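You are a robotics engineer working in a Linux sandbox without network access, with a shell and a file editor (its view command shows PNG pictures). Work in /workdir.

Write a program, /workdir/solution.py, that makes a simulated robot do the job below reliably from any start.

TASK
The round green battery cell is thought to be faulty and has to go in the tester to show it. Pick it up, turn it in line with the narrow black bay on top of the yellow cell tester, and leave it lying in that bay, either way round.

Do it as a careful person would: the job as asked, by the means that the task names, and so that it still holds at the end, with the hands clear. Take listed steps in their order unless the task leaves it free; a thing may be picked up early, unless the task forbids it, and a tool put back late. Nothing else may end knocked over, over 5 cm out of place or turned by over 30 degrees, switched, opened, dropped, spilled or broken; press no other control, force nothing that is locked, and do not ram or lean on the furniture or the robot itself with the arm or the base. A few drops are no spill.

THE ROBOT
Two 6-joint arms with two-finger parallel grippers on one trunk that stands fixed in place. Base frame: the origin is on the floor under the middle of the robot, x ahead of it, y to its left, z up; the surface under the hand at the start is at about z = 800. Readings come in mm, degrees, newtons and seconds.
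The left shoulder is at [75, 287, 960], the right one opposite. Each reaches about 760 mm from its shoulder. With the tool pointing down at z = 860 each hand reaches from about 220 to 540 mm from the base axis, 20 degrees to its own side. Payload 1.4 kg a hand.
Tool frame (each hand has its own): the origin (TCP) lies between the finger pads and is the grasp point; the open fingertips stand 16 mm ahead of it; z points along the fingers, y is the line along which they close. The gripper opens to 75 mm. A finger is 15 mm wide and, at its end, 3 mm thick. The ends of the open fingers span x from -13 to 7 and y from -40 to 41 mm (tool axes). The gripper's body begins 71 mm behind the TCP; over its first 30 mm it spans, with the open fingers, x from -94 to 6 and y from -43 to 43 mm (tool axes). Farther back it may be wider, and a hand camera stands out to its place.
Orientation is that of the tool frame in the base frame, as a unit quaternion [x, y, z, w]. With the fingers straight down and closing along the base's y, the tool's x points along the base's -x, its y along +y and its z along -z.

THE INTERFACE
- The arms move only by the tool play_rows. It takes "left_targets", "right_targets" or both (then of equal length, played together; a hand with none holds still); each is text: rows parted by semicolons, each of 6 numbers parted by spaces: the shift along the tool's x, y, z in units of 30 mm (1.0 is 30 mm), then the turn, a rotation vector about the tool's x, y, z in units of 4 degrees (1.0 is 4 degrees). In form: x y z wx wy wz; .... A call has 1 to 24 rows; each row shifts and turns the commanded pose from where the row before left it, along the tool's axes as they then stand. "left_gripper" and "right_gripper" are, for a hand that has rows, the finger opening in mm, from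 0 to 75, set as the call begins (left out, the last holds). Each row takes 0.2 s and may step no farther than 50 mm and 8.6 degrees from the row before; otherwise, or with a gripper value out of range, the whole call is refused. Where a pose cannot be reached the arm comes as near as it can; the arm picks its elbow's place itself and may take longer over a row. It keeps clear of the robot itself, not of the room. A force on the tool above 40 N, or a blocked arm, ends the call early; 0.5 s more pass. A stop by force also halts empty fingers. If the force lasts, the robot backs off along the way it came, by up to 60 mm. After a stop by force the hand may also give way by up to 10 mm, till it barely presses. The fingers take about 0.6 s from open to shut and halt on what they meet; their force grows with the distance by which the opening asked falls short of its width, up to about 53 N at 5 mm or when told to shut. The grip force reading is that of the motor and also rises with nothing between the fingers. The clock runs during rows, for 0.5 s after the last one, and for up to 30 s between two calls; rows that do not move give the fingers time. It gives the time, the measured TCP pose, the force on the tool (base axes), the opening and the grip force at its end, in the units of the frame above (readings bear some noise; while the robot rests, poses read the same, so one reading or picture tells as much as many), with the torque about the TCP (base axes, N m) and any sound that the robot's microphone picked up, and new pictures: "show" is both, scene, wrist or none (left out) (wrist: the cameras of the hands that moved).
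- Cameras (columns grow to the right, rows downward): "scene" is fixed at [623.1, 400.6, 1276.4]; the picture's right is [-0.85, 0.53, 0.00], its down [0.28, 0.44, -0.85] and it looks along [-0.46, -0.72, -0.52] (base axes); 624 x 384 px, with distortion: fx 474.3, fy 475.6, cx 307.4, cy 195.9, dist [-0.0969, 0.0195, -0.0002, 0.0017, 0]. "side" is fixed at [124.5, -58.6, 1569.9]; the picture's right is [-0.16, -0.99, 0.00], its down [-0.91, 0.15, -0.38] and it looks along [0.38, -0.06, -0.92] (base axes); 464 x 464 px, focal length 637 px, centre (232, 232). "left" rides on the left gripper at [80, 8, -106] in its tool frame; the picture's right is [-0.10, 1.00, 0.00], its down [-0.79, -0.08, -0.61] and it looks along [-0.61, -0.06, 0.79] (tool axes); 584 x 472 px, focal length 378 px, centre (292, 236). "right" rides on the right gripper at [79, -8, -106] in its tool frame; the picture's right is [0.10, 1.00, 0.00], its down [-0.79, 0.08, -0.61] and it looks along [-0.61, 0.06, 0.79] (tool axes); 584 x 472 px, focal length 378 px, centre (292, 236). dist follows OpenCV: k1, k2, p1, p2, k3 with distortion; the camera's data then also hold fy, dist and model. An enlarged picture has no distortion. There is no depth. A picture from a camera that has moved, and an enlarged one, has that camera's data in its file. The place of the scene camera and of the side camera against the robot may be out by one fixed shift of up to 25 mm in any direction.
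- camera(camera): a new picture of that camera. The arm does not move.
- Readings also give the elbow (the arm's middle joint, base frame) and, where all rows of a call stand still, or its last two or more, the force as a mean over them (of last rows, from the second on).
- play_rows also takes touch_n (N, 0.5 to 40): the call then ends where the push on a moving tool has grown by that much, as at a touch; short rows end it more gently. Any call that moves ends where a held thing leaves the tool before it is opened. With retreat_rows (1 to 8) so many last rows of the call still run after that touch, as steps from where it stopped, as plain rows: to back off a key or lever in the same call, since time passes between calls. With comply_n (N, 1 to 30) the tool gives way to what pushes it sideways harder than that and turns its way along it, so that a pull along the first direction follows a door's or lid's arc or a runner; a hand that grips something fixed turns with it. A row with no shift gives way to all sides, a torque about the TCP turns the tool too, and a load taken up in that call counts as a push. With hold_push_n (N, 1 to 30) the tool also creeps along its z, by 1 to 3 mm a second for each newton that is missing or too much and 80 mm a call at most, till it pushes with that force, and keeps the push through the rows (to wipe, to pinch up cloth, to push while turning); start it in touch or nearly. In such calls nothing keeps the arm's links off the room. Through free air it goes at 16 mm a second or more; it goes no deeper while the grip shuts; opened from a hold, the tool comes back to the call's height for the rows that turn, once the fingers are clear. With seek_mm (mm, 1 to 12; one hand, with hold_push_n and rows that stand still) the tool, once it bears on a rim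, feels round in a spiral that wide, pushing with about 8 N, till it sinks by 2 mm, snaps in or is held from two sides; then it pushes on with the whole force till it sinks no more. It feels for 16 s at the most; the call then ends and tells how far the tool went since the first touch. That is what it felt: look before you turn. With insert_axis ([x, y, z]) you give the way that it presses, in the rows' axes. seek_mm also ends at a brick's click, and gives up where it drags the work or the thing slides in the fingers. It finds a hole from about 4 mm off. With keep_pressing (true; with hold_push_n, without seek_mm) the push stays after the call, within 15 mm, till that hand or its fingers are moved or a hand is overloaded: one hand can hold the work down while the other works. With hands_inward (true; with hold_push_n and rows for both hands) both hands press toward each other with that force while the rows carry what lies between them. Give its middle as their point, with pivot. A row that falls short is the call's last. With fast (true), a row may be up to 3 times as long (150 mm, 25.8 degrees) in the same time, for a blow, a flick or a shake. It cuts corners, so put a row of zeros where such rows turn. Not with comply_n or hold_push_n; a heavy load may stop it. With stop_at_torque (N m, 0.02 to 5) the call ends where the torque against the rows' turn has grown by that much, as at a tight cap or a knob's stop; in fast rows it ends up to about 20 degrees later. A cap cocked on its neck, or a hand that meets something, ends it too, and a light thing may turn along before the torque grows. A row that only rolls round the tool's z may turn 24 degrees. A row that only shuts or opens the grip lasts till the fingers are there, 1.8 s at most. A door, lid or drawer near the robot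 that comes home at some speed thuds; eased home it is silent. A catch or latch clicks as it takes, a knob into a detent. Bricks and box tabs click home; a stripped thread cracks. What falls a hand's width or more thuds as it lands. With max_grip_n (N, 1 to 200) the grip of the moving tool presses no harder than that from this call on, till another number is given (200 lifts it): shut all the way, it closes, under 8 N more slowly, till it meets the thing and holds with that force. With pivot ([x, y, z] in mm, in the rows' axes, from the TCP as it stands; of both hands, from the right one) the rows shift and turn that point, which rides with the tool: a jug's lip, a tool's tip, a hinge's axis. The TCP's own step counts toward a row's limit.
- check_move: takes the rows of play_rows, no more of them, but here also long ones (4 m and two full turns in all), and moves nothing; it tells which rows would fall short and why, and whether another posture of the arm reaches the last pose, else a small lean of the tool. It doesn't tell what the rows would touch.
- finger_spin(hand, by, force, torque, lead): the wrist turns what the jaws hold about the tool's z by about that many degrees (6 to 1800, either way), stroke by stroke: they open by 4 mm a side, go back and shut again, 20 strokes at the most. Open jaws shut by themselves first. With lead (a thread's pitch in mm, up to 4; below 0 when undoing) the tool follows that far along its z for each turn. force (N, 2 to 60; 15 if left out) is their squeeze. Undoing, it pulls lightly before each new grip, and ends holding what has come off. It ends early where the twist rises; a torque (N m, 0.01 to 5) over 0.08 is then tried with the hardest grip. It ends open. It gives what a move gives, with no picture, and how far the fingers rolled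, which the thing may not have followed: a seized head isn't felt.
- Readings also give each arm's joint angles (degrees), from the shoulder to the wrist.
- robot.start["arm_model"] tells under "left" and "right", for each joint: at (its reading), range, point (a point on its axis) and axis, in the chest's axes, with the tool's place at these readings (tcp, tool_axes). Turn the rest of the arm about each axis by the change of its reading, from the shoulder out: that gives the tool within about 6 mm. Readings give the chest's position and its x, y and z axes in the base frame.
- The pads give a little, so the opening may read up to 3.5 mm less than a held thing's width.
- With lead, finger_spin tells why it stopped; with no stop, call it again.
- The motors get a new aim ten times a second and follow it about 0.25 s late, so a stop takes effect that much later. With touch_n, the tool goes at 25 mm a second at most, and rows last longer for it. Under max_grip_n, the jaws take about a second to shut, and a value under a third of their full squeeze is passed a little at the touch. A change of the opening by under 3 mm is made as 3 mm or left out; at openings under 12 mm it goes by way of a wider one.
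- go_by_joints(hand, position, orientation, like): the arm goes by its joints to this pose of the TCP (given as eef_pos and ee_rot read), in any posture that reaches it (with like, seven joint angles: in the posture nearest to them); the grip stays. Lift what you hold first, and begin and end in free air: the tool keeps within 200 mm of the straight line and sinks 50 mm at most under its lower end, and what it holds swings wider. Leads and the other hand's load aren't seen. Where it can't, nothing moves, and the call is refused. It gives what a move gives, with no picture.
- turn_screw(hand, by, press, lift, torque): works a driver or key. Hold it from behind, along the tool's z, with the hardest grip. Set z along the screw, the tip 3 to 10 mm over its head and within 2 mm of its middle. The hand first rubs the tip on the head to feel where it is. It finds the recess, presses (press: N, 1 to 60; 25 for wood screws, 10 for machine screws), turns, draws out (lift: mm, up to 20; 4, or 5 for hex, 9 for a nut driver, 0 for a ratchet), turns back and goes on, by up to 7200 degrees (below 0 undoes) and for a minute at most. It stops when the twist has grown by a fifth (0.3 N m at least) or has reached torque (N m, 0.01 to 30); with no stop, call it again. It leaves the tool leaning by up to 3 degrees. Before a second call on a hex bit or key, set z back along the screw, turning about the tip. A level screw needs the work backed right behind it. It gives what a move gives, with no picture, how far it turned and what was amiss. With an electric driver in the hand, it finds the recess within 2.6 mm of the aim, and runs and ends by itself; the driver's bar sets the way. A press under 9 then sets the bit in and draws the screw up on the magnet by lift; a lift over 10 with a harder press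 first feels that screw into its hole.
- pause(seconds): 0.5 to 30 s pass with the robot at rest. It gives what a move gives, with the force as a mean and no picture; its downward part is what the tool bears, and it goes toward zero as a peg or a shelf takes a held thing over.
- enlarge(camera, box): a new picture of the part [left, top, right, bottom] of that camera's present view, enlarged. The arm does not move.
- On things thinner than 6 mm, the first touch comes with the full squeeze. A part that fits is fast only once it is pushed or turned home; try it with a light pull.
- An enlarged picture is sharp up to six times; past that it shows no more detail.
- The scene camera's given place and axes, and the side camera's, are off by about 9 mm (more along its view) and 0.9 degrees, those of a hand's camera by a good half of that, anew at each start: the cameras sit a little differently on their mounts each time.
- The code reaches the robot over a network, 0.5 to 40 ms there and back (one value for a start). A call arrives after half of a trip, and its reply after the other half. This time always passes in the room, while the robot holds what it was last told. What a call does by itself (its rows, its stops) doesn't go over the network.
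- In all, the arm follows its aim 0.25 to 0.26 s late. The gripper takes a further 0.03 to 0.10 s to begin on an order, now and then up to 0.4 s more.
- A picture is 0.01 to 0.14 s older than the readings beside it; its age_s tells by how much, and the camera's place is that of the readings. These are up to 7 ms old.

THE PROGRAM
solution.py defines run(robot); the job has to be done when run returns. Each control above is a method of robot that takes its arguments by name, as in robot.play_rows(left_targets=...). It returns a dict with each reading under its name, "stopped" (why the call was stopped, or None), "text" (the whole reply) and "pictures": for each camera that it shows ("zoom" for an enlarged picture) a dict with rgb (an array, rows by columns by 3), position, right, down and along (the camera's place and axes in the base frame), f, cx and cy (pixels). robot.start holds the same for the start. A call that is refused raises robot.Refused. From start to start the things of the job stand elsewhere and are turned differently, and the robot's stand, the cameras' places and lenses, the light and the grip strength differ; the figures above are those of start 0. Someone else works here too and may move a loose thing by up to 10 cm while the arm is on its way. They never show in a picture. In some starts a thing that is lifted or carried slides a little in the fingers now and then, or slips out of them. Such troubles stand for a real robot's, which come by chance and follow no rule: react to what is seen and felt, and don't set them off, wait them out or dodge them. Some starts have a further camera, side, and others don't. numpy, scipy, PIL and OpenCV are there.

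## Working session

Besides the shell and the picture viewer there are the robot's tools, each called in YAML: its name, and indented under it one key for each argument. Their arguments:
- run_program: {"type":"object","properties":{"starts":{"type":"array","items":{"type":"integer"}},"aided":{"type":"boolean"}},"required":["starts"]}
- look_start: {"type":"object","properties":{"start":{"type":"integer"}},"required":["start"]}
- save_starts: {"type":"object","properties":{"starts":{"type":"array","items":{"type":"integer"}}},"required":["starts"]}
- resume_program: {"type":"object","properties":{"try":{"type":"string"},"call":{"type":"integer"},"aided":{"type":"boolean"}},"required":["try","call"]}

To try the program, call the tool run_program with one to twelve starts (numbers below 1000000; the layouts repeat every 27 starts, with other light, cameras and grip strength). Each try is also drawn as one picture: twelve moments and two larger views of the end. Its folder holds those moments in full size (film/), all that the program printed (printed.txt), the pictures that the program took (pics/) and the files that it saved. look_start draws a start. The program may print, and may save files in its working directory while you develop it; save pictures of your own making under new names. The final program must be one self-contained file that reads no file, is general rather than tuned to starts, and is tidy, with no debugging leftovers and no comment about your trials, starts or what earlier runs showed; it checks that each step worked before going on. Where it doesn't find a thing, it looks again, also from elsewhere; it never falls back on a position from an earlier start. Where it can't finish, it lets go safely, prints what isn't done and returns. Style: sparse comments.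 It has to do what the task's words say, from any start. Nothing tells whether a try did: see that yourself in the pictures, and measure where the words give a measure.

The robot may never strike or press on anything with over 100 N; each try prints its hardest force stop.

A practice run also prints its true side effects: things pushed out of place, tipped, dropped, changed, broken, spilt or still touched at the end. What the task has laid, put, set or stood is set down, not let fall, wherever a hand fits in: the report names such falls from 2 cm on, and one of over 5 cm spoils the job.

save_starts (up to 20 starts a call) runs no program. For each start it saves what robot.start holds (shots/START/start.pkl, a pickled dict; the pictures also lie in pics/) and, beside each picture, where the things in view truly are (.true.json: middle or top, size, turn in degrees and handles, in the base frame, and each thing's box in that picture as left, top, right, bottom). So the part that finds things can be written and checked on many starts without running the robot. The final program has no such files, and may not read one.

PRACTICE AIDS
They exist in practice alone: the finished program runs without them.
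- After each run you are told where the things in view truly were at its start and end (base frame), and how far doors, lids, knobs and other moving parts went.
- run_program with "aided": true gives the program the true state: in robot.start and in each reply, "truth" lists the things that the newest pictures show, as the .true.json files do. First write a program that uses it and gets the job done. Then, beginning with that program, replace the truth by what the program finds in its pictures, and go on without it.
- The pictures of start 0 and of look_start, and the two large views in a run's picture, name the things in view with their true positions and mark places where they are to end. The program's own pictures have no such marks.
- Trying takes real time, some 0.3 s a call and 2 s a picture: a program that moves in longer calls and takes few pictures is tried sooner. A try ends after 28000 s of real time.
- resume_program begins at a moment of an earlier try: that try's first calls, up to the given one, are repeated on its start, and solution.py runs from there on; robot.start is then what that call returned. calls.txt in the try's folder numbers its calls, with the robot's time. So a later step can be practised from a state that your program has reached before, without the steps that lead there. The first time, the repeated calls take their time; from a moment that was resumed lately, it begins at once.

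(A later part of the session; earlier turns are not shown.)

View /workdir/runs/032_start280/film.png

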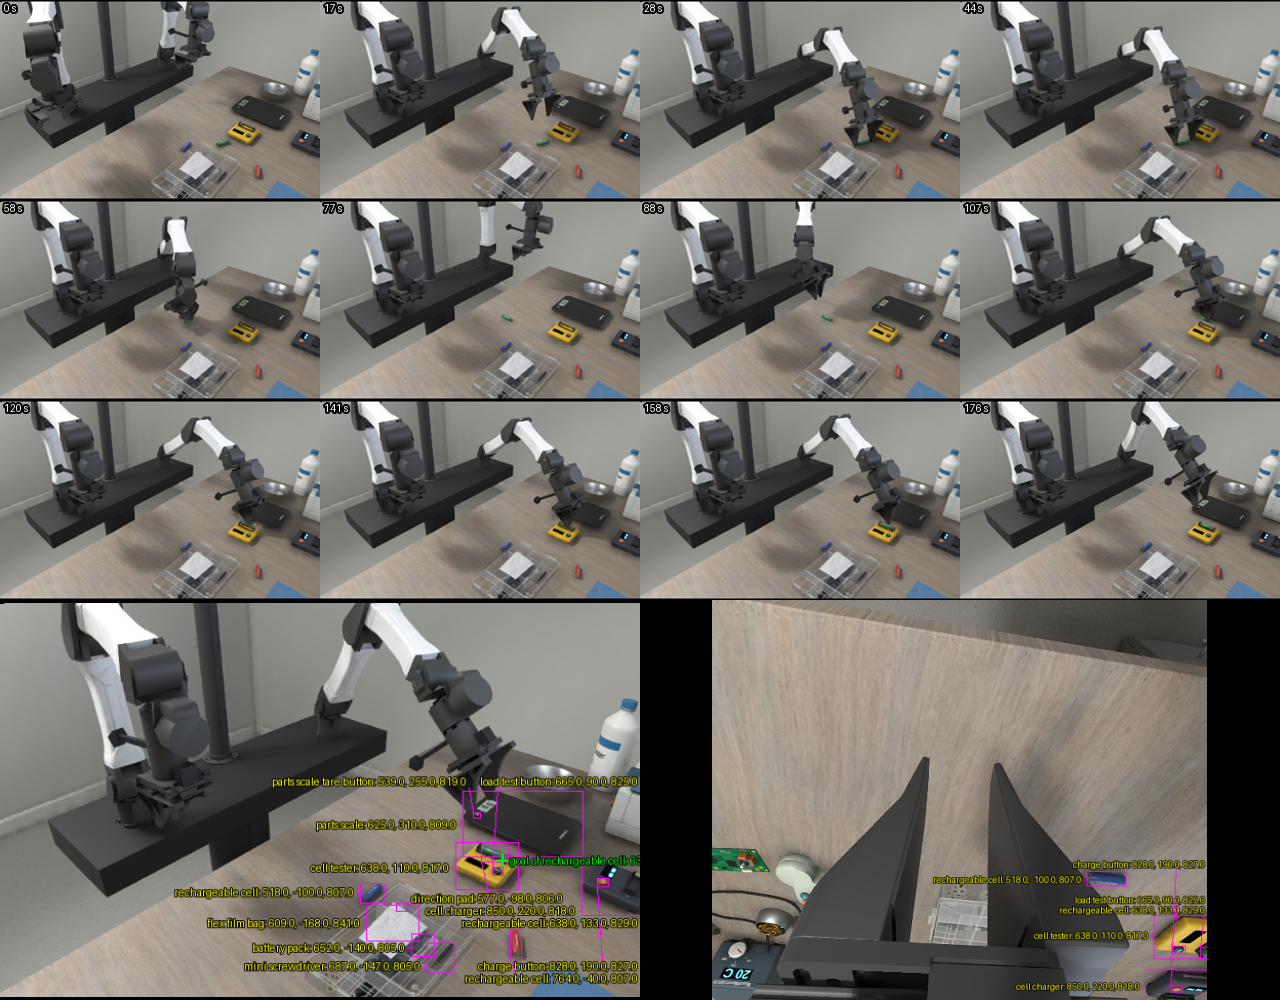

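run_program:
  starts: [288,289,290,291,292,293,294,295,296]

```text
start 288: the program ran to its end; ended at 86 s after 82 calls; force stops 0; side effects: none; picture: runs/033_start288/film.png
truly, at the start (base frame, mm): rechargeable cell middle [321.0, 87.0, 807.0], turned 99.0 degrees; tester bay top [511.0, 84.0, 822.0], turned 0.0 degrees; rechargeable cell middle [391.0, -150.0, 807.0], turned -90.0 degrees; parts scale tare button middle [489.0, 205.0, 819.0], slid to -0.0 (shut 0.0, open 2.0); tester spring contact middle [486.0, 84.0, 829.0], slid to -0.0 (shut 0.0, open 4.0); parts scale middle [575.0, 260.0, 809.0], turned -90.0 degrees; direction pad middle [527.0, -148.0, 806.0], turned -90.0 degrees; cell tester middle [511.0, 60.0, 817.0], turned 0.0 degrees; compartment divider middle [539.0, -193.0, 821.0], turned -90.0 degrees; load test button middle [538.0, 40.0, 825.0], slid to -0.0 (shut 0.0, open 3.0); direction pad middle [544.0, -174.0, 806.0], turned -65.0 degrees; flex film bag middle [559.0, -218.0, 841.0], its own corners [[534.0, -181.0, 842.0], [538.0, -258.0, 837.0], [577.0, -248.0, 842.0], [586.0, -184.0, 841.0]], 100% lying open; flex film bag middle [566.0, -227.0, 840.0], its own corners [[531.0, -176.0, 841.0], [534.0, -273.0, 835.0], [598.0, -276.0, 841.0], [602.0, -183.0, 837.0]], 100% lying open; parts dish middle [560.0, 460.0, 821.0], turned -90.0 degrees; battery cover middle [584.0, -201.0, 805.0], turned -91.0 degrees; organiser lid middle [587.0, -253.0, 849.0], turned to -0.0 degrees (shut 0.0, open 185.0)
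truly, at the end (base frame, mm): rechargeable cell middle [511.0, 83.0, 829.0], turned -179.0 degrees; tester bay top [510.0, 85.0, 822.0], turned 0.0 degrees; tester spring contact middle [483.0, 84.0, 829.0], slid to 1.4 (shut 0.0, open 4.0); cell tester middle [510.0, 61.0, 817.0], turned 0.0 degrees; load test button middle [537.0, 41.0, 825.0], slid to -0.0 (shut 0.0, open 3.0); parts scale tare button middle [489.0, 205.0, 819.0], slid to -0.0 (shut 0.0, open 2.0); parts scale middle [575.0, 260.0, 809.0], turned -90.0 degrees; direction pad middle [527.0, -148.0, 806.0], turned -90.0 degrees; rechargeable cell middle [391.0, -150.0, 807.0], turned -90.0 degrees; charge button middle [778.0, 140.0, 827.0], slid to -0.0 (shut 0.0, open 3.0); rechargeable cell middle [714.0, -90.0, 807.0], turned -63.0 degrees; compartment divider middle [539.0, -309.0, 821.0], turned -90.0 degrees; large two-key contact pad middle [533.0, -338.0, 806.0], turned -90.0 degrees; wide four-key contact pad middle [545.0, -340.0, 803.0], turned -90.0 degrees; round four-way contact pad middle [548.0, -293.0, 803.0], turned -90.0 degrees; diamond four-key contact pad middle [551.0, -347.0, 805.0], turned -90.0 degrees
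truly, parts that move: parts scale tare button slides from 0 (shut) to 2 (open) mm: -0 at the start, -0 to -0 on the way, -0 at the end; tester spring contact slides from 0 (shut) to 4 (open) mm: -0 at the start, -0 to 1.4 on the way, 1.4 at the end; load test button slides from 0 (shut) to 3 (open) mm: -0 at the start, -0 to -0 on the way, -0 at the end; organiser lid turns from 0 (shut) to 185 (open) degrees: -0 at the start, -0 to -0 on the way, -0 at the end; charge button slides from 0 (shut) to 3 (open) mm: -0 at the start, -0 to -0 on the way, -0 at the end
The green cell lies in the tester's bay.

start 289: the program ran to its end; ended at 89 s after 84 calls; force stops 0; side effects: none; picture: runs/033_start289/film.png
truly, at the start (base frame, mm): rechargeable cell middle [404.0, -91.0, 807.0], turned -160.0 degrees; tester bay top [440.0, 34.0, 822.0], turned 0.0 degrees; rechargeable cell middle [320.0, -200.0, 807.0], turned -90.0 degrees; tester spring contact middle [415.0, 34.0, 829.0], slid to -0.0 (shut 0.0, open 4.0); cell tester middle [440.0, 10.0, 817.0], turned 0.0 degrees; load test button middle [467.0, -10.0, 825.0], slid to -0.0 (shut 0.0, open 3.0); parts scale tare button middle [539.0, 155.0, 819.0], slid to -0.0 (shut 0.0, open 2.0); direction pad middle [577.0, -198.0, 806.0], turned -90.0 degrees; compartment divider middle [589.0, -243.0, 821.0], turned -90.0 degrees; flex film bag middle [609.0, -268.0, 841.0], its own corners [[584.0, -231.0, 842.0], [588.0, -308.0, 837.0], [627.0, -298.0, 842.0], [636.0, -234.0, 841.0]], 100% lying open; direction pad middle [594.0, -224.0, 806.0], turned -65.0 degrees; flex film bag middle [616.0, -277.0, 840.0], its own corners [[581.0, -226.0, 841.0], [584.0, -323.0, 835.0],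 [648.0, -326.0, 841.0], [651.0, -233.0, 837.0]], 100% lying open; compartment divider middle [589.0, -359.0, 821.0], turned -90.0 degrees; organiser lid middle [637.0, -303.0, 849.0], turned to -0.0 degrees (shut 0.0, open 185.0); round four-way contact pad middle [597.0, -343.0, 803.0], turned -90.0 degrees; battery cover middle [634.0, -251.0, 805.0], turned -91.0 degrees
truly, at the end (base frame, mm): rechargeable cell middle [440.0, 33.0, 829.0], turned 0.0 degrees; tester bay top [439.0, 34.0, 822.0], turned 0.0 degrees; tester spring contact middle [413.0, 34.0, 829.0], slid to 1.4 (shut 0.0, open 4.0); load test button middle [467.0, -10.0, 825.0], slid to -0.0 (shut 0.0, open 3.0); cell tester middle [440.0, 10.0, 817.0], turned 0.0 degrees; parts scale tare button middle [539.0, 155.0, 819.0], slid to -0.0 (shut 0.0, open 2.0); rechargeable cell middle [320.0, -200.0, 807.0], turned -90.0 degrees; parts scale middle [625.0, 210.0, 809.0], turned -90.0 degrees; direction pad middle [577.0, -198.0, 806.0], turned -90.0 degrees; direction pad middle [594.0, -224.0, 806.0], turned -65.0 degrees; flex film bag middle [609.0, -268.0, 841.0], its own corners [[584.0, -231.0, 842.0], [588.0, -308.0, 837.0], [627.0, -298.0, 842.0], [636.0, -234.0, 841.0]], 100% lying open; compartment divider middle [589.0, -359.0, 821.0], turned -90.0 degrees; battery cover middle [634.0, -251.0, 805.0], turned -91.0 degrees; flex film bag middle [616.0, -277.0, 840.0], its own corners [[581.0, -226.0, 841.0], [584.0, -323.0, 835.0], [648.0, -326.0, 841.0], [651.0, -233.0, 837.0]], 100% lying open; battery pack middle [652.0, -240.0, 805.0], turned -89.0 degrees; round four-way contact pad middle [597.0, -343.0, 803.0], turned -90.0 degrees
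truly, parts that move: tester spring contact slides from 0 (shut) to 4 (open) mm: -0 at the start, -0 to 1.5 on the way, 1.4 at the end; load test button slides from 0 (shut) to 3 (open) mm: -0 at the start, -0 to -0 on the way, -0 at the end; parts scale tare button slides from 0 (shut) to 2 (open) mm: -0 at the start, -0 to -0 on the way, -0 at the end; organiser lid turns from 0 (shut) to 185 (open) degrees: -0 at the start, -0 to -0 on the way, -0 at the end
The green cell lies in the tester's bay.

start 290: the program ran to its end; ended at 90 s after 84 calls; force stops 0; side effects: none; picture: runs/033_start290/film.png
truly, at the start (base frame, mm): rechargeable cell middle [395.0, -117.0, 807.0], turned 35.0 degrees; tester bay top [534.0, 34.0, 822.0], turned 0.0 degrees; rechargeable cell middle [414.0, -200.0, 807.0], turned -90.0 degrees; parts scale tare button middle [489.0, 155.0, 819.0], slid to -0.0 (shut 0.0, open 2.0); tester spring contact middle [509.0, 34.0, 829.0], slid to -0.0 (shut 0.0, open 4.0); direction pad middle [527.0, -198.0, 806.0], turned -90.0 degrees; cell tester middle [534.0, 10.0, 817.0], turned 0.0 degrees; compartment divider middle [539.0, -243.0, 821.0], turned -90.0 degrees; direction pad middle [544.0, -224.0, 806.0], turned -65.0 degrees; flex film bag middle [559.0, -268.0, 841.0], its own corners [[534.0, -231.0, 842.0], [538.0, -308.0, 837.0], [577.0, -298.0, 842.0], [586.0, -234.0, 841.0]], 100% lying open; load test button middle [561.0, -10.0, 825.0], slid to -0.0 (shut 0.0, open 3.0); parts scale middle [575.0, 210.0, 809.0], turned -90.0 degrees; flex film bag middle [566.0, -277.0, 840.0], its own corners [[531.0, -226.0, 841.0], [534.0, -323.0, 835.0], [598.0, -326.0, 841.0], [601.0, -233.0,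 837.0]], 100% lying open; battery cover middle [584.0, -251.0, 805.0], turned -91.0 degrees; organiser lid middle [587.0, -303.0, 849.0], turned to -0.0 degrees (shut 0.0, open 185.0); compartment divider middle [539.0, -359.0, 821.0], turned -90.0 degrees
truly, at the end (base frame, mm): rechargeable cell middle [534.0, 35.0, 829.0], turned 0.0 degrees; tester bay top [533.0, 33.0, 822.0], turned 0.0 degrees; tester spring contact middle [507.0, 33.0, 829.0], slid to 1.4 (shut 0.0, open 4.0); cell tester middle [534.0, 9.0, 817.0], turned 0.0 degrees; load test button middle [561.0, -11.0, 825.0], slid to -0.0 (shut 0.0, open 3.0); parts scale tare button middle [489.0, 155.0, 819.0], slid to -0.0 (shut 0.0, open 2.0); parts scale middle [575.0, 210.0, 809.0], turned -90.0 degrees; direction pad middle [527.0, -198.0, 806.0], turned -90.0 degrees; rechargeable cell middle [414.0, -200.0, 807.0], turned -90.0 degrees; direction pad middle [544.0, -224.0, 806.0], turned -65.0 degrees; compartment divider middle [539.0, -243.0, 821.0], turned -90.0 degrees; charge button middle [778.0, 90.0, 827.0], slid to -0.0 (shut 0.0, open 3.0); rechargeable cell middle [714.0, -140.0, 807.0], turned -63.0 degrees; flex film bag middle [559.0, -268.0, 841.0], its own corners [[534.0, -231.0, 842.0], [538.0, -308.0, 837.0], [577.0, -298.0, 842.0], [586.0, -234.0, 841.0]], 100% lying open; battery pack middle [602.0, -240.0, 805.0], turned -89.0 degrees; battery cover middle [584.0, -251.0, 805.0], turned -91.0 degrees
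truly, parts that move: parts scale tare button slides from 0 (shut) to 2 (open) mm: -0 at the start, -0 to -0 on the way, -0 at the end; tester spring contact slides from 0 (shut) to 4 (open) mm: -0 at the start, -0 to 1.4 on the way, 1.4 at the end; load test button slides from 0 (shut) to 3 (open) mm: -0 at the start, -0 to -0 on the way, -0 at the end; organiser lid turns from 0 (shut) to 185 (open) degrees: -0 at the start, -0 to -0 on the way, -0 at the end; charge button slides from 0 (shut) to 3 (open) mm: -0 at the start, -0 to -0 on the way, -0 at the end
The green cell lies in the tester's bay.

start 291: the program ran to its end; ended at 71 s after 69 calls; force stops 0; side effects: none; picture: runs/033_start291/film.png
truly, at the start (base frame, mm): rechargeable cell middle [212.0, 39.0, 807.0], turned 81.0 degrees; tester bay top [418.0, 84.0, 822.0], turned 0.0 degrees; rechargeable cell middle [298.0, -150.0, 807.0], turned -90.0 degrees; tester spring contact middle [393.0, 84.0, 829.0], slid to -0.0 (shut 0.0, open 4.0); parts scale tare button middle [489.0, 205.0, 819.0], slid to -0.0 (shut 0.0, open 2.0); cell tester middle [418.0, 60.0, 817.0], turned 0.0 degrees; load test button middle [445.0, 40.0, 825.0], slid to -0.0 (shut 0.0, open 3.0); parts scale middle [575.0, 260.0, 809.0], turned -90.0 degrees; direction pad middle [527.0, -148.0, 806.0], turned -90.0 degrees; compartment divider middle [539.0, -193.0, 821.0], turned -90.0 degrees; direction pad middle [544.0, -174.0, 806.0], turned -65.0 degrees; flex film bag middle [559.0, -218.0, 841.0], its own corners [[534.0, -181.0, 842.0], [538.0, -258.0, 837.0], [577.0, -248.0, 842.0], [586.0, -184.0, 841.0]], 100% lying open; flex film bag middle [566.0, -227.0, 840.0], its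 own corners [[531.0, -176.0, 841.0], [534.0, -273.0, 835.0], [598.0, -276.0, 841.0], [602.0, -183.0, 837.0]], 100% lying open; parts dish middle [560.0, 460.0, 821.0], turned -90.0 degrees; battery cover middle [584.0, -201.0, 805.0], turned -91.0 degrees; organiser lid middle [587.0, -253.0, 849.0], turned to -0.0 degrees (shut 0.0, open 185.0)
truly, at the end (base frame, mm): rechargeable cell middle [419.0, 84.0, 829.0], turned 180.0 degrees; tester bay top [418.0, 84.0, 822.0], turned 0.0 degrees; tester spring contact middle [391.0, 84.0, 829.0], slid to 1.4 (shut 0.0, open 4.0); load test button middle [445.0, 40.0, 825.0], slid to -0.0 (shut 0.0, open 3.0); cell tester middle [418.0, 60.0, 817.0], turned 0.0 degrees; parts scale tare button middle [489.0, 205.0, 819.0], slid to -0.0 (shut 0.0, open 2.0); rechargeable cell middle [298.0, -150.0, 807.0], turned -90.0 degrees; parts scale middle [575.0, 260.0, 809.0], turned -90.0 degrees; direction pad middle [527.0, -148.0, 806.0], turned -90.0 degrees; compartment divider middle [539.0, -309.0, 821.0], turned -90.0 degrees; large two-key contact pad middle [533.0, -338.0, 806.0], turned -90.0 degrees; compartment divider middle [539.0, -193.0, 821.0], turned -90.0 degrees; wide four-key contact pad middle [545.0, -340.0, 803.0], turned -90.0 degrees; round four-way contact pad middle [548.0, -293.0, 803.0], turned -90.0 degrees; diamond four-key contact pad middle [551.0, -347.0, 805.0], turned -90.0 degrees; flex film bag middle [559.0, -218.0, 841.0], its own corners [[534.0, -181.0, 842.0], [538.0, -258.0, 837.0], [577.0, -248.0, 842.0], [586.0, -184.0, 841.0]], 100% lying open
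truly, parts that move: tester spring contact slides from 0 (shut) to 4 (open) mm: -0 at the start, -0 to 1.4 on the way, 1.4 at the end; parts scale tare button slides from 0 (shut) to 2 (open) mm: -0 at the start, -0 to -0 on the way, -0 at the end; load test button slides from 0 (shut) to 3 (open) mm: -0 at the start, -0 to -0 on the way, -0 at the end; organiser lid turns from 0 (shut) to 185 (open) degrees: -0 at the start, -0 to -0 on the way, -0 at the end
The green cell lies in the tester's bay.

start 292: the program ran to its end; ended at 86 s after 90 calls; force stops 0; side effects: none; picture: runs/033_start292/film.png
truly, at the start (base frame, mm): rechargeable cell middle [301.0, 0.0, 807.0], turned -164.0 degrees; tester bay top [420.0, 134.0, 822.0], turned 0.0 degrees; rechargeable cell middle [300.0, -100.0, 807.0], turned -90.0 degrees; tester spring contact middle [395.0, 134.0, 829.0], slid to -0.0 (shut 0.0, open 4.0); cell tester middle [420.0, 110.0, 817.0], turned 0.0 degrees; parts scale tare button middle [489.0, 255.0, 819.0], slid to -0.0 (shut 0.0, open 2.0); load test button middle [447.0, 90.0, 825.0], slid to -0.0 (shut 0.0, open 3.0); direction pad middle [527.0, -98.0, 806.0], turned -90.0 degrees; parts scale middle [575.0, 310.0, 809.0], turned -90.0 degrees; compartment divider middle [539.0, -143.0, 821.0], turned -90.0 degrees; direction pad middle [544.0, -124.0, 806.0], turned -65.0 degrees; flex film bag middle [559.0, -168.0, 841.0], its own corners [[534.0, -131.0, 842.0], [538.0, -208.0, 837.0], [577.0, -198.0, 842.0], [586.0, -134.0, 841.0]], 100% lying open; flex film bag middle [566.0, -177.0, 840.0], its own corners [[531.0, -126.0, 841.0], [534.0, -223.0, 835.0], [598.0, -226.0, 841.0], [602.0, -133.0,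 837.0]], 100% lying open; battery cover middle [584.0, -151.0, 805.0], turned -91.0 degrees; organiser lid middle [587.0, -203.0, 849.0], turned to -0.0 degrees (shut 0.0, open 185.0); compartment divider middle [539.0, -259.0, 821.0], turned -90.0 degrees
truly, at the end (base frame, mm): rechargeable cell middle [421.0, 134.0, 829.0], turned 180.0 degrees; tester bay top [420.0, 134.0, 822.0], turned 0.0 degrees; tester spring contact middle [393.0, 134.0, 829.0], slid to 1.4 (shut 0.0, open 4.0); load test button middle [447.0, 90.0, 825.0], slid to -0.0 (shut 0.0, open 3.0); cell tester middle [420.0, 110.0, 817.0], turned 0.0 degrees; parts scale tare button middle [489.0, 255.0, 819.0], slid to -0.0 (shut 0.0, open 2.0); parts scale middle [575.0, 310.0, 809.0], turned -90.0 degrees; rechargeable cell middle [300.0, -100.0, 807.0], turned -90.0 degrees; direction pad middle [527.0, -98.0, 806.0], turned -90.0 degrees; direction pad middle [544.0, -124.0, 806.0], turned -65.0 degrees; compartment divider middle [539.0, -143.0, 821.0], turned -90.0 degrees; large two-key contact pad middle [533.0, -288.0, 806.0], turned -90.0 degrees; compartment divider middle [539.0, -259.0, 821.0], turned -90.0 degrees; wide four-key contact pad middle [545.0, -290.0, 803.0], turned -90.0 degrees; diamond four-key contact pad middle [551.0, -297.0, 805.0], turned -90.0 degrees; flex film bag middle [559.0, -168.0, 841.0], its own corners [[534.0, -131.0, 842.0], [538.0, -208.0, 837.0], [577.0, -198.0, 842.0], [586.0, -134.0, 841.0]], 100% lying open
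truly, parts that move: tester spring contact slides from 0 (shut) to 4 (open) mm: -0 at the start, -0 to 1.5 on the way, 1.4 at the end; parts scale tare button slides from 0 (shut) to 2 (open) mm: -0 at the start, -0 to -0 on the way, -0 at the end; load test button slides from 0 (shut) to 3 (open) mm: -0 at the start, -0 to -0 on the way, -0 at the end; organiser lid turns from 0 (shut) to 185 (open) degrees: -0 at the start, -0 to -0 on the way, -0 at the end
The green cell lies in the tester's bay.

start 293: the program ran to its end; ended at 99 s after 100 calls; force stops 0; side effects: none; picture: runs/033_start293/film.png
truly, at the start (base frame, mm): rechargeable cell middle [222.0, -94.0, 807.0], turned -148.0 degrees; tester bay top [459.0, -28.0, 822.0], turned 0.0 degrees; rechargeable cell middle [340.0, -262.0, 807.0], turned -90.0 degrees; tester spring contact middle [435.0, -28.0, 829.0], slid to -0.0 (shut 0.0, open 4.0); cell tester middle [460.0, -52.0, 817.0], turned 0.0 degrees; parts scale tare button middle [489.0, 155.0, 819.0], slid to -0.0 (shut 0.0, open 2.0); load test button middle [487.0, -72.0, 825.0], slid to -0.0 (shut 0.0, open 3.0); direction pad middle [527.0, -198.0, 806.0], turned -90.0 degrees; compartment divider middle [539.0, -243.0, 821.0], turned -90.0 degrees; flex film bag middle [559.0, -268.0, 841.0], its own corners [[534.0, -231.0, 842.0], [538.0, -308.0, 837.0], [577.0, -298.0, 842.0], [586.0, -234.0, 841.0]], 100% lying open; direction pad middle [544.0, -224.0, 806.0], turned -65.0 degrees; flex film bag middle [566.0, -277.0, 840.0], its own corners [[531.0, -226.0, 841.0], [534.0, -323.0, 835.0], [598.0, -326.0, 841.0], [601.0, -233.0, 837.0]], 100% lying open; compartment divider middle [539.0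, -359.0, 821.0], turned -90.0 degrees; organiser lid middle [587.0, -303.0, 849.0], turned to -0.0 degrees (shut 0.0, open 185.0); parts scale middle [575.0, 210.0, 809.0], turned -90.0 degrees; battery cover middle [584.0, -251.0, 805.0], turned -91.0 degrees
truly, at the end (base frame, mm): rechargeable cell middle [461.0, -30.0, 829.0], turned -179.0 degrees; tester bay top [460.0, -30.0, 822.0], turned 1.0 degrees; tester spring contact middle [433.0, -31.0, 829.0], slid to 1.4 (shut 0.0, open 4.0); cell tester middle [461.0, -54.0, 817.0], turned 1.0 degrees; load test button middle [488.0, -74.0, 825.0], slid to -0.0 (shut 0.0, open 3.0); direction pad middle [527.0, -198.0, 806.0], turned -90.0 degrees; parts scale tare button middle [489.0, 155.0, 819.0], slid to -0.0 (shut 0.0, open 2.0); direction pad middle [544.0, -224.0, 806.0], turned -65.0 degrees; compartment divider middle [539.0, -243.0, 821.0], turned -90.0 degrees; rechargeable cell middle [340.0, -262.0, 807.0], turned -90.0 degrees; flex film bag middle [559.0, -268.0, 841.0], its own corners [[534.0, -231.0, 842.0], [538.0, -308.0, 837.0], [577.0, -298.0, 842.0], [586.0, -234.0, 841.0]], 100% lying open; flex film bag middle [566.0, -277.0, 840.0], its own corners [[531.0, -226.0, 841.0], [534.0, -323.0, 835.0], [598.0, -326.0, 841.0], [601.0, -233.0, 837.0]], 100% lying open; battery cover middle [584.0, -251.0, 805.0], turned -91.0 degrees; battery pack middle [602.0, -240.0, 805.0], turned -89.0 degrees; light guide middle [611.0, -262.0, 808.0], turned -90.0 degrees; mini screwdriver middle [637.0, -247.0, 805.0], turned -90.0 degrees
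truly, parts that move: tester spring contact slides from 0 (shut) to 4 (open) mm: -0 at the start, -0 to 1.4 on the way, 1.4 at the end; parts scale tare button slides from 0 (shut) to 2 (open) mm: -0 at the start, -0 to -0 on the way, -0 at the end; load test button slides from 0 (shut) to 3 (open) mm: -0 at the start, -0 to -0 on the way, -0 at the end; organiser lid turns from 0 (shut) to 185 (open) degrees: -0 at the start, -0 to -0 on the way, -0 at the end
The green cell lies in the tester's bay.

start 294: the program ran to its end; ended at 72 s after 67 calls; force stops 0; side effects: none; picture: runs/033_start294/film.png
truly, at the start (base frame, mm): rechargeable cell middle [357.0, -89.0, 807.0], turned 38.0 degrees; tester bay top [384.0, 84.0, 822.0], turned 0.0 degrees; tester spring contact middle [359.0, 84.0, 829.0], slid to -0.0 (shut 0.0, open 4.0); rechargeable cell middle [264.0, -150.0, 807.0], turned -90.0 degrees; cell tester middle [384.0, 60.0, 817.0], turned 0.0 degrees; load test button middle [411.0, 40.0, 825.0], slid to -0.0 (shut 0.0, open 3.0); parts scale tare button middle [489.0, 205.0, 819.0], slid to -0.0 (shut 0.0, open 2.0); direction pad middle [527.0, -148.0, 806.0], turned -90.0 degrees; compartment divider middle [539.0, -193.0, 821.0], turned -90.0 degrees; flex film bag middle [559.0, -218.0, 841.0], its own corners [[534.0, -181.0, 842.0], [538.0, -258.0, 837.0], [577.0, -248.0, 842.0], [586.0, -184.0, 841.0]], 100% lying open; direction pad middle [544.0, -174.0, 806.0], turned -65.0 degrees; flex film bag middle [566.0, -227.0, 840.0], its own corners [[531.0, -176.0, 841.0], [534.0, -273.0, 835.0], [598.0, -276.0, 841.0], [602.0, -183.0, 837.0]], 100% lying open; organiser lid middle [587.0, -253.0, 849.0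], turned to -0.0 degrees (shut 0.0, open 185.0); parts scale middle [575.0, 260.0, 809.0], turned -90.0 degrees; battery cover middle [584.0, -201.0, 805.0], turned -91.0 degrees; glossy ribbed trigger middle [580.0, -293.0, 834.0], turned -90.0 degrees
truly, at the end (base frame, mm): rechargeable cell middle [385.0, 85.0, 829.0], turned 0.0 degrees; tester bay top [383.0, 84.0, 822.0], turned 0.0 degrees; tester spring contact middle [357.0, 84.0, 829.0], slid to 1.4 (shut 0.0, open 4.0); load test button middle [411.0, 40.0, 825.0], slid to -0.0 (shut 0.0, open 3.0); cell tester middle [384.0, 60.0, 817.0], turned 0.0 degrees; parts scale tare button middle [489.0, 205.0, 819.0], slid to -0.0 (shut 0.0, open 2.0); rechargeable cell middle [264.0, -150.0, 807.0], turned -90.0 degrees; parts scale middle [575.0, 260.0, 809.0], turned -90.0 degrees; direction pad middle [527.0, -148.0, 806.0], turned -90.0 degrees; compartment divider middle [539.0, -309.0, 821.0], turned -90.0 degrees; large two-key contact pad middle [533.0, -338.0, 806.0], turned -90.0 degrees; wide four-key contact pad middle [545.0, -340.0, 803.0], turned -90.0 degrees; direction pad middle [544.0, -174.0, 806.0], turned -65.0 degrees; round four-way contact pad middle [548.0, -293.0, 803.0], turned -90.0 degrees; diamond four-key contact pad middle [551.0, -347.0, 805.0], turned -90.0 degrees; compartment divider middle [539.0, -193.0, 821.0], turned -90.0 degrees
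truly, parts that move: tester spring contact slides from 0 (shut) to 4 (open) mm: -0 at the start, -0 to 1.4 on the way, 1.4 at the end; load test button slides from 0 (shut) to 3 (open) mm: -0 at the start, -0 to -0 on the way, -0 at the end; parts scale tare button slides from 0 (shut) to 2 (open) mm: -0 at the start, -0 to -0 on the way, -0 at the end; organiser lid turns from 0 (shut) to 185 (open) degrees: -0 at the start, -0 to -0 on the way, -0 at the end
The green cell lies in the tester's bay.

start 295: the program ran to its end; ended at 92 s after 93 calls; force stops 0; side effects: none; picture: runs/033_start295/film.png
truly, at the start (base frame, mm): rechargeable cell middle [311.0, -52.0, 807.0], turned 117.0 degrees; tester bay top [459.0, -53.0, 822.0], turned 0.0 degrees; rechargeable cell middle [340.0, -287.0, 807.0], turned -90.0 degrees; tester spring contact middle [435.0, -53.0, 829.0], slid to -0.0 (shut 0.0, open 4.0); load test button middle [487.0, -97.0, 825.0], slid to -0.0 (shut 0.0, open 3.0); compartment divider middle [539.0, -243.0, 821.0], turned -90.0 degrees; cell tester middle [460.0, -77.0, 817.0], turned 0.0 degrees; flex film bag middle [559.0, -268.0, 841.0], its own corners [[534.0, -231.0, 842.0], [538.0, -308.0, 837.0], [577.0, -298.0, 842.0], [586.0, -234.0, 841.0]], 100% lying open; direction pad middle [527.0, -198.0, 806.0], turned -90.0 degrees; flex film bag middle [566.0, -277.0, 840.0], its own corners [[531.0, -226.0, 841.0], [534.0, -323.0, 835.0], [598.0, -326.0, 841.0], [601.0, -233.0, 837.0]], 100% lying open; direction pad middle [544.0, -224.0, 806.0], turned -65.0 degrees; parts scale tare button middle [489.0, 155.0, 819.0], slid to -0.0 (shut 0.0, open 2.0); compartment divider middle [539.0,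 -359.0, 821.0], turned -90.0 degrees; organiser lid middle [587.0, -303.0, 849.0], turned to -0.0 degrees (shut 0.0, open 185.0); round four-way contact pad middle [547.0, -343.0, 803.0], turned -90.0 degrees; large two-key contact pad middle [533.0, -388.0, 806.0], turned -90.0 degrees
truly, at the end (base frame, mm): rechargeable cell middle [460.0, -52.0, 829.0], turned 0.0 degrees; tester bay top [459.0, -53.0, 822.0], turned 0.0 degrees; tester spring contact middle [433.0, -53.0, 829.0], slid to 1.4 (shut 0.0, open 4.0); cell tester middle [460.0, -77.0, 817.0], turned 0.0 degrees; load test button middle [487.0, -97.0, 825.0], slid to -0.0 (shut 0.0, open 3.0); direction pad middle [527.0, -198.0, 806.0], turned -90.0 degrees; direction pad middle [544.0, -224.0, 806.0], turned -65.0 degrees; compartment divider middle [539.0, -243.0, 821.0], turned -90.0 degrees; parts scale tare button middle [489.0, 155.0, 819.0], slid to -0.0 (shut 0.0, open 2.0); flex film bag middle [559.0, -268.0, 841.0], its own corners [[534.0, -231.0, 842.0], [538.0, -308.0, 837.0], [577.0, -298.0, 842.0], [586.0, -234.0, 841.0]], 100% lying open; flex film bag middle [566.0, -277.0, 840.0], its own corners [[531.0, -226.0, 841.0], [534.0, -323.0, 835.0], [598.0, -326.0, 841.0], [601.0, -233.0, 837.0]], 100% lying open; battery cover middle [584.0, -251.0, 805.0], turned -91.0 degrees; battery pack middle [602.0, -240.0, 805.0], turned -89.0 degrees; rechargeable cell middle [340.0, -287.0, 807.0], turned -90.0 degrees; light guide middle [611.0, -262.0, 808.0], turned -90.0 degrees; mini screwdriver middle [637.0, -247.0, 805.0], turned -90.0 degrees
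truly, parts that move: tester spring contact slides from 0 (shut) to 4 (open) mm: -0 at the start, -0 to 1.4 on the way, 1.4 at the end; load test button slides from 0 (shut) to 3 (open) mm: -0 at the start, -0 to -0 on the way, -0 at the end; parts scale tare button slides from 0 (shut) to 2 (open) mm: -0 at the start, -0 to -0 on the way, -0 at the end; organiser lid turns from 0 (shut) to 185 (open) degrees: -0 at the start, -0 to -0 on the way, -0 at the end
The green cell lies in the tester's bay.

start 296: the program ran to its end; ended at 136 s after 152 calls; force stops 0; side effects: none; picture: runs/033_start296/film.png
truly, at the start (base frame, mm): rechargeable cell middle [386.0, 114.0, 807.0], turned 92.0 degrees; tester bay top [460.0, 63.0, 822.0], turned 0.0 degrees; rechargeable cell middle [340.0, -171.0, 807.0], turned -90.0 degrees; tester spring contact middle [435.0, 63.0, 829.0], slid to -0.0 (shut 0.0, open 4.0); parts scale tare button middle [489.0, 155.0, 819.0], slid to -0.0 (shut 0.0, open 2.0); cell tester middle [460.0, 39.0, 817.0], turned 0.0 degrees; load test button middle [487.0, 19.0, 825.0], slid to -0.0 (shut 0.0, open 3.0); parts scale middle [575.0, 210.0, 809.0], turned -90.0 degrees; direction pad middle [527.0, -198.0, 806.0], turned -90.0 degrees; compartment divider middle [539.0, -243.0, 821.0], turned -90.0 degrees; direction pad middle [544.0, -224.0, 806.0], turned -65.0 degrees; flex film bag middle [559.0, -268.0, 841.0], its own corners [[534.0, -231.0, 842.0], [538.0, -308.0, 837.0], [577.0, -298.0, 842.0], [586.0, -234.0, 841.0]], 100% lying open; parts dish middle [560.0, 410.0, 821.0], turned -90.0 degrees; flex film bag middle [566.0, -277.0, 840.0], its own corners [[531.0, -226.0, 841.0], [534.0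, -323.0, 835.0], [598.0, -326.0, 841.0], [601.0, -233.0, 837.0]], 100% lying open; battery cover middle [584.0, -251.0, 805.0], turned -91.0 degrees; battery pack middle [602.0, -240.0, 805.0], turned -89.0 degrees
truly, at the end (base frame, mm): rechargeable cell middle [460.0, 63.0, 829.0], turned -179.0 degrees; tester bay top [459.0, 63.0, 822.0], turned 1.0 degrees; tester spring contact middle [433.0, 63.0, 829.0], slid to 1.4 (shut 0.0, open 4.0); load test button middle [487.0, 19.0, 825.0], slid to -0.0 (shut 0.0, open 3.0); cell tester middle [460.0, 39.0, 817.0], turned 1.0 degrees; parts scale tare button middle [489.0, 155.0, 819.0], slid to -0.0 (shut 0.0, open 2.0); parts scale middle [575.0, 210.0, 809.0], turned -90.0 degrees; rechargeable cell middle [340.0, -171.0, 807.0], turned -90.0 degrees; direction pad middle [527.0, -198.0, 806.0], turned -90.0 degrees; compartment divider middle [539.0, -359.0, 821.0], turned -90.0 degrees; compartment divider middle [539.0, -243.0, 821.0], turned -90.0 degrees; direction pad middle [544.0, -224.0, 806.0], turned -65.0 degrees; flex film bag middle [559.0, -268.0, 841.0], its own corners [[534.0, -231.0, 842.0], [538.0, -308.0, 837.0], [577.0, -298.0, 842.0], [586.0, -234.0, 841.0]], 100% lying open; round four-way contact pad middle [547.0, -343.0, 803.0], turned -90.0 degrees; flex film bag middle [566.0, -277.0, 840.0], its own corners [[531.0, -226.0, 841.0], [534.0, -323.0, 835.0], [598.0, -326.0, 841.0], [601.0, -233.0, 837.0]], 100% lying open; charge button middle [778.0, 90.0, 827.0], slid to -0.0 (shut 0.0, open 3.0)
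truly, parts that move: tester spring contact slides from 0 (shut) to 4 (open) mm: -0 at the start, -0 to 1.5 on the way, 1.4 at the end; parts scale tare button slides from 0 (shut) to 2 (open) mm: -0 at the start, -0 to -0 on the way, -0 at the end; load test button slides from 0 (shut) to 3 (open) mm: -0 at the start, -0 to -0 on the way, -0 at the end; organiser lid turns from 0 (shut) to 185 (open) degrees: -0 at the start, -0 to -0 on the way, -0 at the end; charge button slides from 0 (shut) to 3 (open) mm: -0 at the start, -0 to -0 on the way, -0 at the end
The green cell lies in the tester's bay.
```

View /workdir/runs/033_start296/film.png

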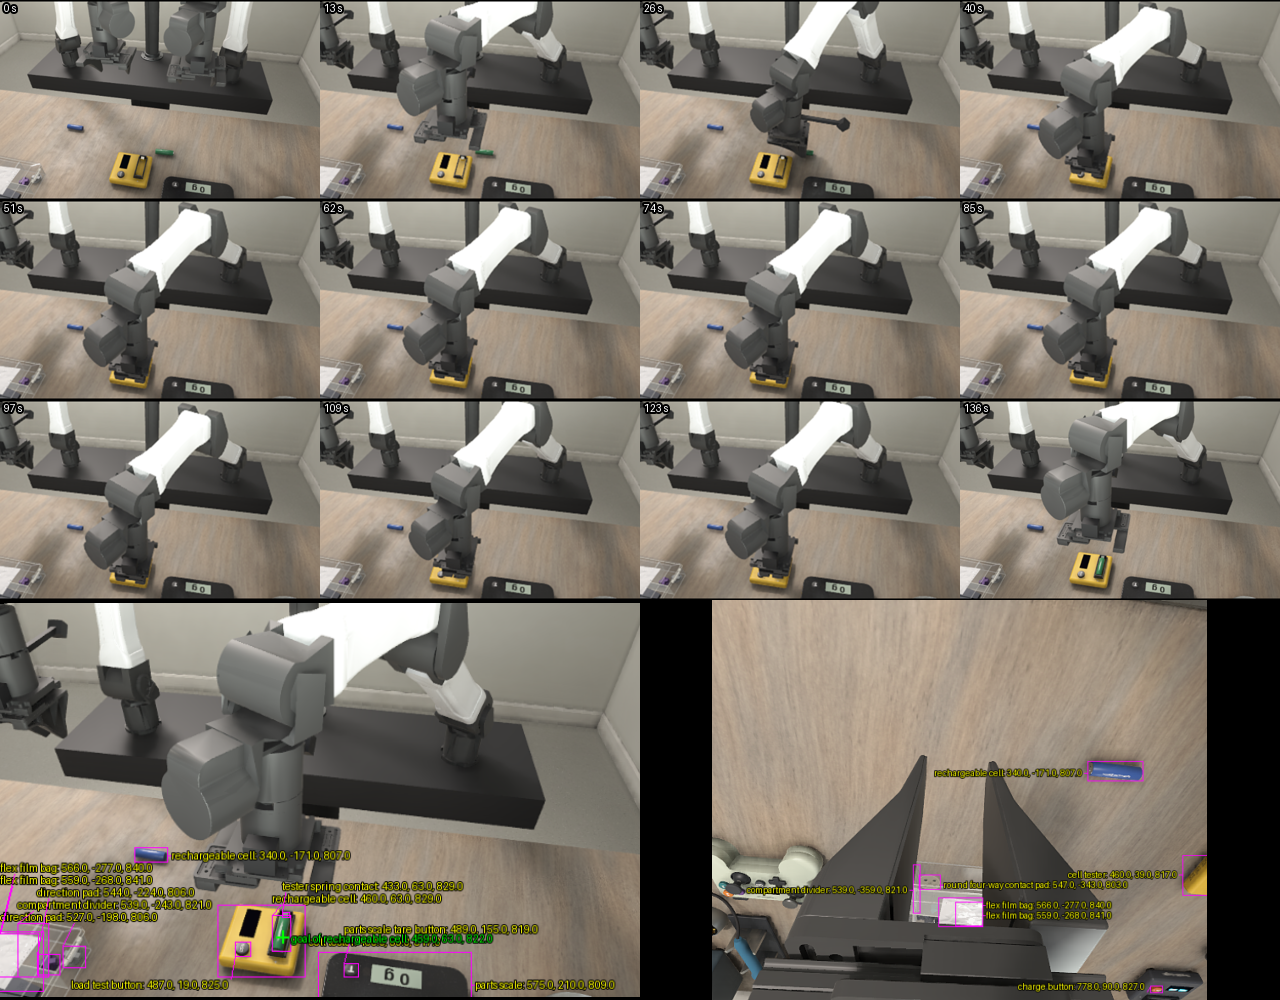

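```bash
cd /workdir && md5sum solution.py && for d in runs/033_start*; do echo "== $d: $(cat $d/printed.txt)"; done; grep -nE "open\(|pickle|\.json|imwrite|truth|aided|start [0-9]|run [0-9]{3}" solution.py; grep -c '#' solution.py; grep -n "^import\|^from" solution.py; awk '{print $4}' runs/033_start296/calls.txt | uniq -c | tr '\n' ';'
```

```text
6314b840e8f047fa52601d90695512a8  solution.py
== runs/033_start288: The green cell lies in the tester's bay.
== runs/033_start289: The green cell lies in the tester's bay.
== runs/033_start290: The green cell lies in the tester's bay.
== runs/033_start291: The green cell lies in the tester's bay.
== runs/033_start292: The green cell lies in the tester's bay.
== runs/033_start293: The green cell lies in the tester's bay.
== runs/033_start294: The green cell lies in the tester's bay.
== runs/033_start295: The green cell lies in the tester's bay.
== runs/033_start296: The green cell lies in the tester's bay.
37
6:import collections
7:import copy
8:import itertools
10:import cv2
11:import numpy as np
12:from numpy.linalg import inv, norm
13:from scipy.ndimage import gaussian_filter1d, map_coordinates
14:from scipy.spatial.transform import Rotation
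      1 go_by_joints;      1 play_rows;      1 go_by_joints;      1 play_rows;      1 check_move;      2 play_rows;      1 camera;      1 play_rows;      1 camera;      2 play_rows;      1 camera;      1 enlarge;      1 check_move;      3 play_rows;      1 camera;      1 enlarge;      7 play_rows;      1 camera;      1 enlarge;      4 play_rows;      1 camera;      1 enlarge;      7 play_rows;      1 camera;      1 enlarge;      7 play_rows;      1 camera;      1 enlarge;      7 play_rows;      1 camera;      1 enlarge;      7 play_rows;      1 camera;      1 enlarge;      7 play_rows;      1 camera;      1 enlarge;      7 play_rows;      1 camera;      1 enlarge;      7 play_rows;      1 camera;      1 enlarge;      2 play_rows;      1 camera;      1 enlarge;      7 play_rows;      1 camera;      1 enlarge;      5 play_rows;      1 camera;     12 play_rows;      1 camera;      7 play_rows;      1 camera;     11 play_rows;      1 camera;      1 enlarge;      1 play_rows;
```

```bash
cd /workdir && ls runs/033_start296/pics | grep png | tr '\n' ' '; echo; cat runs/033_start296/calls.txt | awk '{printf "%s:%s:%s ", $1,$2,$4}'; echo; grep -n "def " solution.py | sed -n 1,200p
```

```text
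000_left.png 000_right.png 000_scene.png 000_side.png 010_left.png 012_left.png 016_left.png 017_zoom.png 022_left.png 023_zoom.png 033_left.png 034_zoom.png 040_left.png 041_zoom.png 050_left.png 051_zoom.png 060_left.png 061_zoom.png 070_left.png 071_zoom.png 080_left.png 081_zoom.png 091_left.png 092_zoom.png 101_left.png 102_zoom.png 111_left.png 112_zoom.png 115_left.png 116_zoom.png 125_left.png 126_zoom.png 133_left.png 148_left.png 157_left.png 171_left.png 172_zoom.png 
1:1.8:go_by_joints 2:3.5:play_rows 3:4.8:go_by_joints 4:6.7:play_rows 5:7.8:check_move 6:9.7:play_rows 7:13.0:play_rows 8:13.0:camera 9:14.2:play_rows 10:14.2:camera 11:16.4:play_rows 12:20.7:play_rows 13:20.7:camera 14:20.8:enlarge 15:21.5:check_move 16:23.2:play_rows 17:24.1:play_rows 18:25.0:play_rows 19:25.0:camera 20:25.1:enlarge 21:26.5:play_rows 22:27.4:play_rows 23:28.3:play_rows 24:29.2:play_rows 25:30.1:play_rows 26:31.1:play_rows 27:32.0:play_rows 28:32.0:camera 29:32.1:enlarge 30:33.9:play_rows 31:35.6:play_rows 32:40.0:play_rows 33:40.9:play_rows 34:40.9:camera 35:41.0:enlarge 36:41.9:play_rows 37:42.8:play_rows 38:43.8:play_rows 39:44.7:play_rows 40:45.6:play_rows 41:46.5:play_rows 42:47.4:play_rows 43:47.4:camera 44:47.5:enlarge 45:48.4:play_rows 46:49.3:play_rows 47:50.3:play_rows 48:51.2:play_rows 49:52.1:play_rows 50:53.0:play_rows 51:53.9:play_rows 52:53.9:camera 53:54.0:enlarge 54:55.0:play_rows 55:55.9:play_rows 56:56.8:play_rows 57:57.7:play_rows 58:58.6:play_rows 59:59.5:play_rows 60:60.5:play_rows 61:60.5:camera 62:60.5:enlarge 63:61.5:play_rows 64:62.4:play_rows 65:63.3:play_rows 66:64.2:play_rows 67:65.1:play_rows 68:66.0:play_rows 69:67.0:play_rows 70:67.0:camera 71:67.0:enlarge 72:68.0:play_rows 73:68.9:play_rows 74:69.8:play_rows 75:70.8:play_rows 76:71.7:play_rows 77:72.6:play_rows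 78:73.5:play_rows 79:73.5:camera 80:73.6:enlarge 81:74.6:play_rows 82:75.5:play_rows 83:76.4:play_rows 84:77.3:play_rows 85:78.2:play_rows 86:79.2:play_rows 87:80.1:play_rows 88:80.1:camera 89:80.2:enlarge 90:81.1:play_rows 91:82.0:play_rows 92:82.9:play_rows 93:83.9:play_rows 94:84.8:play_rows 95:85.7:play_rows 96:86.6:play_rows 97:86.6:camera 98:86.7:enlarge 99:87.7:play_rows 100:88.6:play_rows 101:88.6:camera 102:88.7:enlarge 103:89.6:play_rows 104:90.5:play_rows 105:91.5:play_rows 106:92.4:play_rows 107:93.3:play_rows 108:94.2:play_rows 109:95.1:play_rows 110:95.1:camera 111:95.2:enlarge 112:96.8:play_rows 113:97.9:play_rows 114:99.0:play_rows 115:100.1:play_rows 116:101.1:play_rows 117:101.1:camera 118:102.9:play_rows 119:104.2:play_rows 120:105.1:play_rows 121:106.0:play_rows 122:107.7:play_rows 123:109.1:play_rows 124:110.0:play_rows 125:110.9:play_rows 126:111.8:play_rows 127:112.9:play_rows 128:113.8:play_rows 129:114.8:play_rows 130:114.8:camera 131:115.7:play_rows 132:116.6:play_rows 133:117.5:play_rows 134:118.5:play_rows 135:119.4:play_rows 136:120.3:play_rows 137:121.2:play_rows 138:121.2:camera 139:123.0:play_rows 140:124.1:play_rows 141:125.2:play_rows 142:126.3:play_rows 143:127.4:play_rows 144:128.5:play_rows 145:129.7:play_rows 146:130.6:play_rows 147:131.9:play_rows 148:132.8:play_rows 149:134.7:play_rows 150:134.7:camera 151:135.0:enlarge 152:136.4:play_rows 
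63:def frame(position=(0, 0, 0), rotation=np.eye(3)):
69:def turn(x=0.0, y=0.0, z=0.0):
73:def turn_vector(rotation):
77:def apply(pose, points):
81:def unit(vectors):
85:def nudged(pose, step):
89:def step_between(a, b):
94:def shifted(pose, shift):
98:def raised(pose, height):
102:def backed(tool, distance):
106:def level(pose, twist=0):
110:def at_height(pose, height):
114:def wrap(angle):
118:def bearing(vector):
122:def apart(a, b):
131:def blur(image, width):
138:    def __init__(self, picture, pose=None, floor=TABLE):
159:    def project(self, points):
167:    def shows(self, pixels, border=0):
173:    def pick_out(self, image, points):
178:    def hide(self, points):
182:    def hide_gripper(self, tool, opening):
190:    def from_above(self, mask, corner, size, height, cell):
199:def blobs(view, mask, height):
209:def spot_cells(view, support=0.0):
226:def tester_pattern(yaw, cell):
236:def spot_testers(view, heights=(0,)):
257:def strongest(sightings):
267:def clutter(views, spot, size):
279:def sight_normals(points, tangents, outward, eye):
284:def grazing_normals(offset, radius):
291:def box_outline(part, eye):
309:def in_line_with(part, points, eye, margin):
315:def tester_outline(eye):
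328:def cell_outline(eye, plus, with_face):
347:def finger_outline(eye, opening):
359:def find_edges(view, field, foreign, outline, pose, reach):
389:def fit_outline(view, field, foreign, outline, guess, spread, reaches):
404:def best(fits):
408:def fit_fingers(view, tool, opening):
423:def fit_tester(view, guesses):
436:def tester_guesses(view, expected):
446:def fit_cell(view, guesses, plus, with_face, spread, reaches):
459:def cap_likeness(view, fit, plus):
478:    def __init__(self, robot, side):
495:    def expect(self, command):
498:    def read(self, reply):
505:    def forward(self, joints):
516:    def solve(self, pose, joints=None):
532:    def seed(self, pose):
533:        def swing(p):
536:        def roll(p):
544:    def room(self, *poses):
547:    def reachable(self, pose, pivot):
557:    def rows(self, commands):
562:    def is_clear(self, *poses):
572:    def take(self, reply, command):
580:    def play(self, commands, **options):
585:    def move(self, target, stride=30.0):
611:    def settle(self, target, tolerance=0.6, stride=30.0):
618:    def rise(self, height):
622:    def press(self, target, force):
637:    def grip(self, opening):
644:    def withdraw(self, height=130.0):
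654:    def park(self):
662:    def calibrate(self, picture):
670:    def view(self, picture):
675:    def look(self):
680:    def zoom(self, view, points):
689:def steps_to(start, end, stride=45.0):
701:def grasp(cell, lean, bite=BITE, setback=7.9):
708:def toward_hand(cell, tool):
714:def same_way(cell, other):
722:    def opening(self):
725:    def pick(self, cell, bite=BITE):
730:    def place(self):
733:    def is_like(self, other):
737:    def is_clear(self, margin):
744:    def __init__(self, robot):
758:    def overview(self):
763:    def lookouts(self):
780:    def find(self, spotter, views):
784:    def survey(self):
795:    def on_tester(self, cell):
798:    def cells_in(self, view):
801:    def sight_tester(self, view):
809:    def expect_tester(self, view):
814:    def measure_cell(self, view, guesses, spread, ends):
825:    def cap_end(self):
828:    def accept_cell(self, fit):
834:    def sight_lying(self, view, guesses):
840:    def sight_held(self, view):
856:    def holding(self):
859:    def bay(self, height=CELL_RADIUS):
864:    def offset(self):
869:    def is_clamped(self):
874:    def sight_clamped(self):
882:    def lying(self, cell, arm):
885:    def fouls_tester(self, route):
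891:    def routes(self, arms, start, end):
910:    def best_route(self, arms, start, end, margins=(12, 6, 3)):
914:    def free_spots(self, near):
920:    def plan(self):
935:    def go_over(self, cell, distance):
939:    def visit_tester(self):
946:    def visit_cell(self, final):
968:    def pick(self):
993:    def lift(self):
1006:    def toward(self, tool):
1011:    def carry(self):
1026:    def line_up(self):
1044:    def insert(self):
1053:    def release(self, opening):
1058:    def seat(self):
1062:        def tips_on(height):
1078:    def verify(self):
1088:    def set_down(self, spots):
1102:    def let_go(self):
1112:    def attempt(self):
1136:def run(robot):
```

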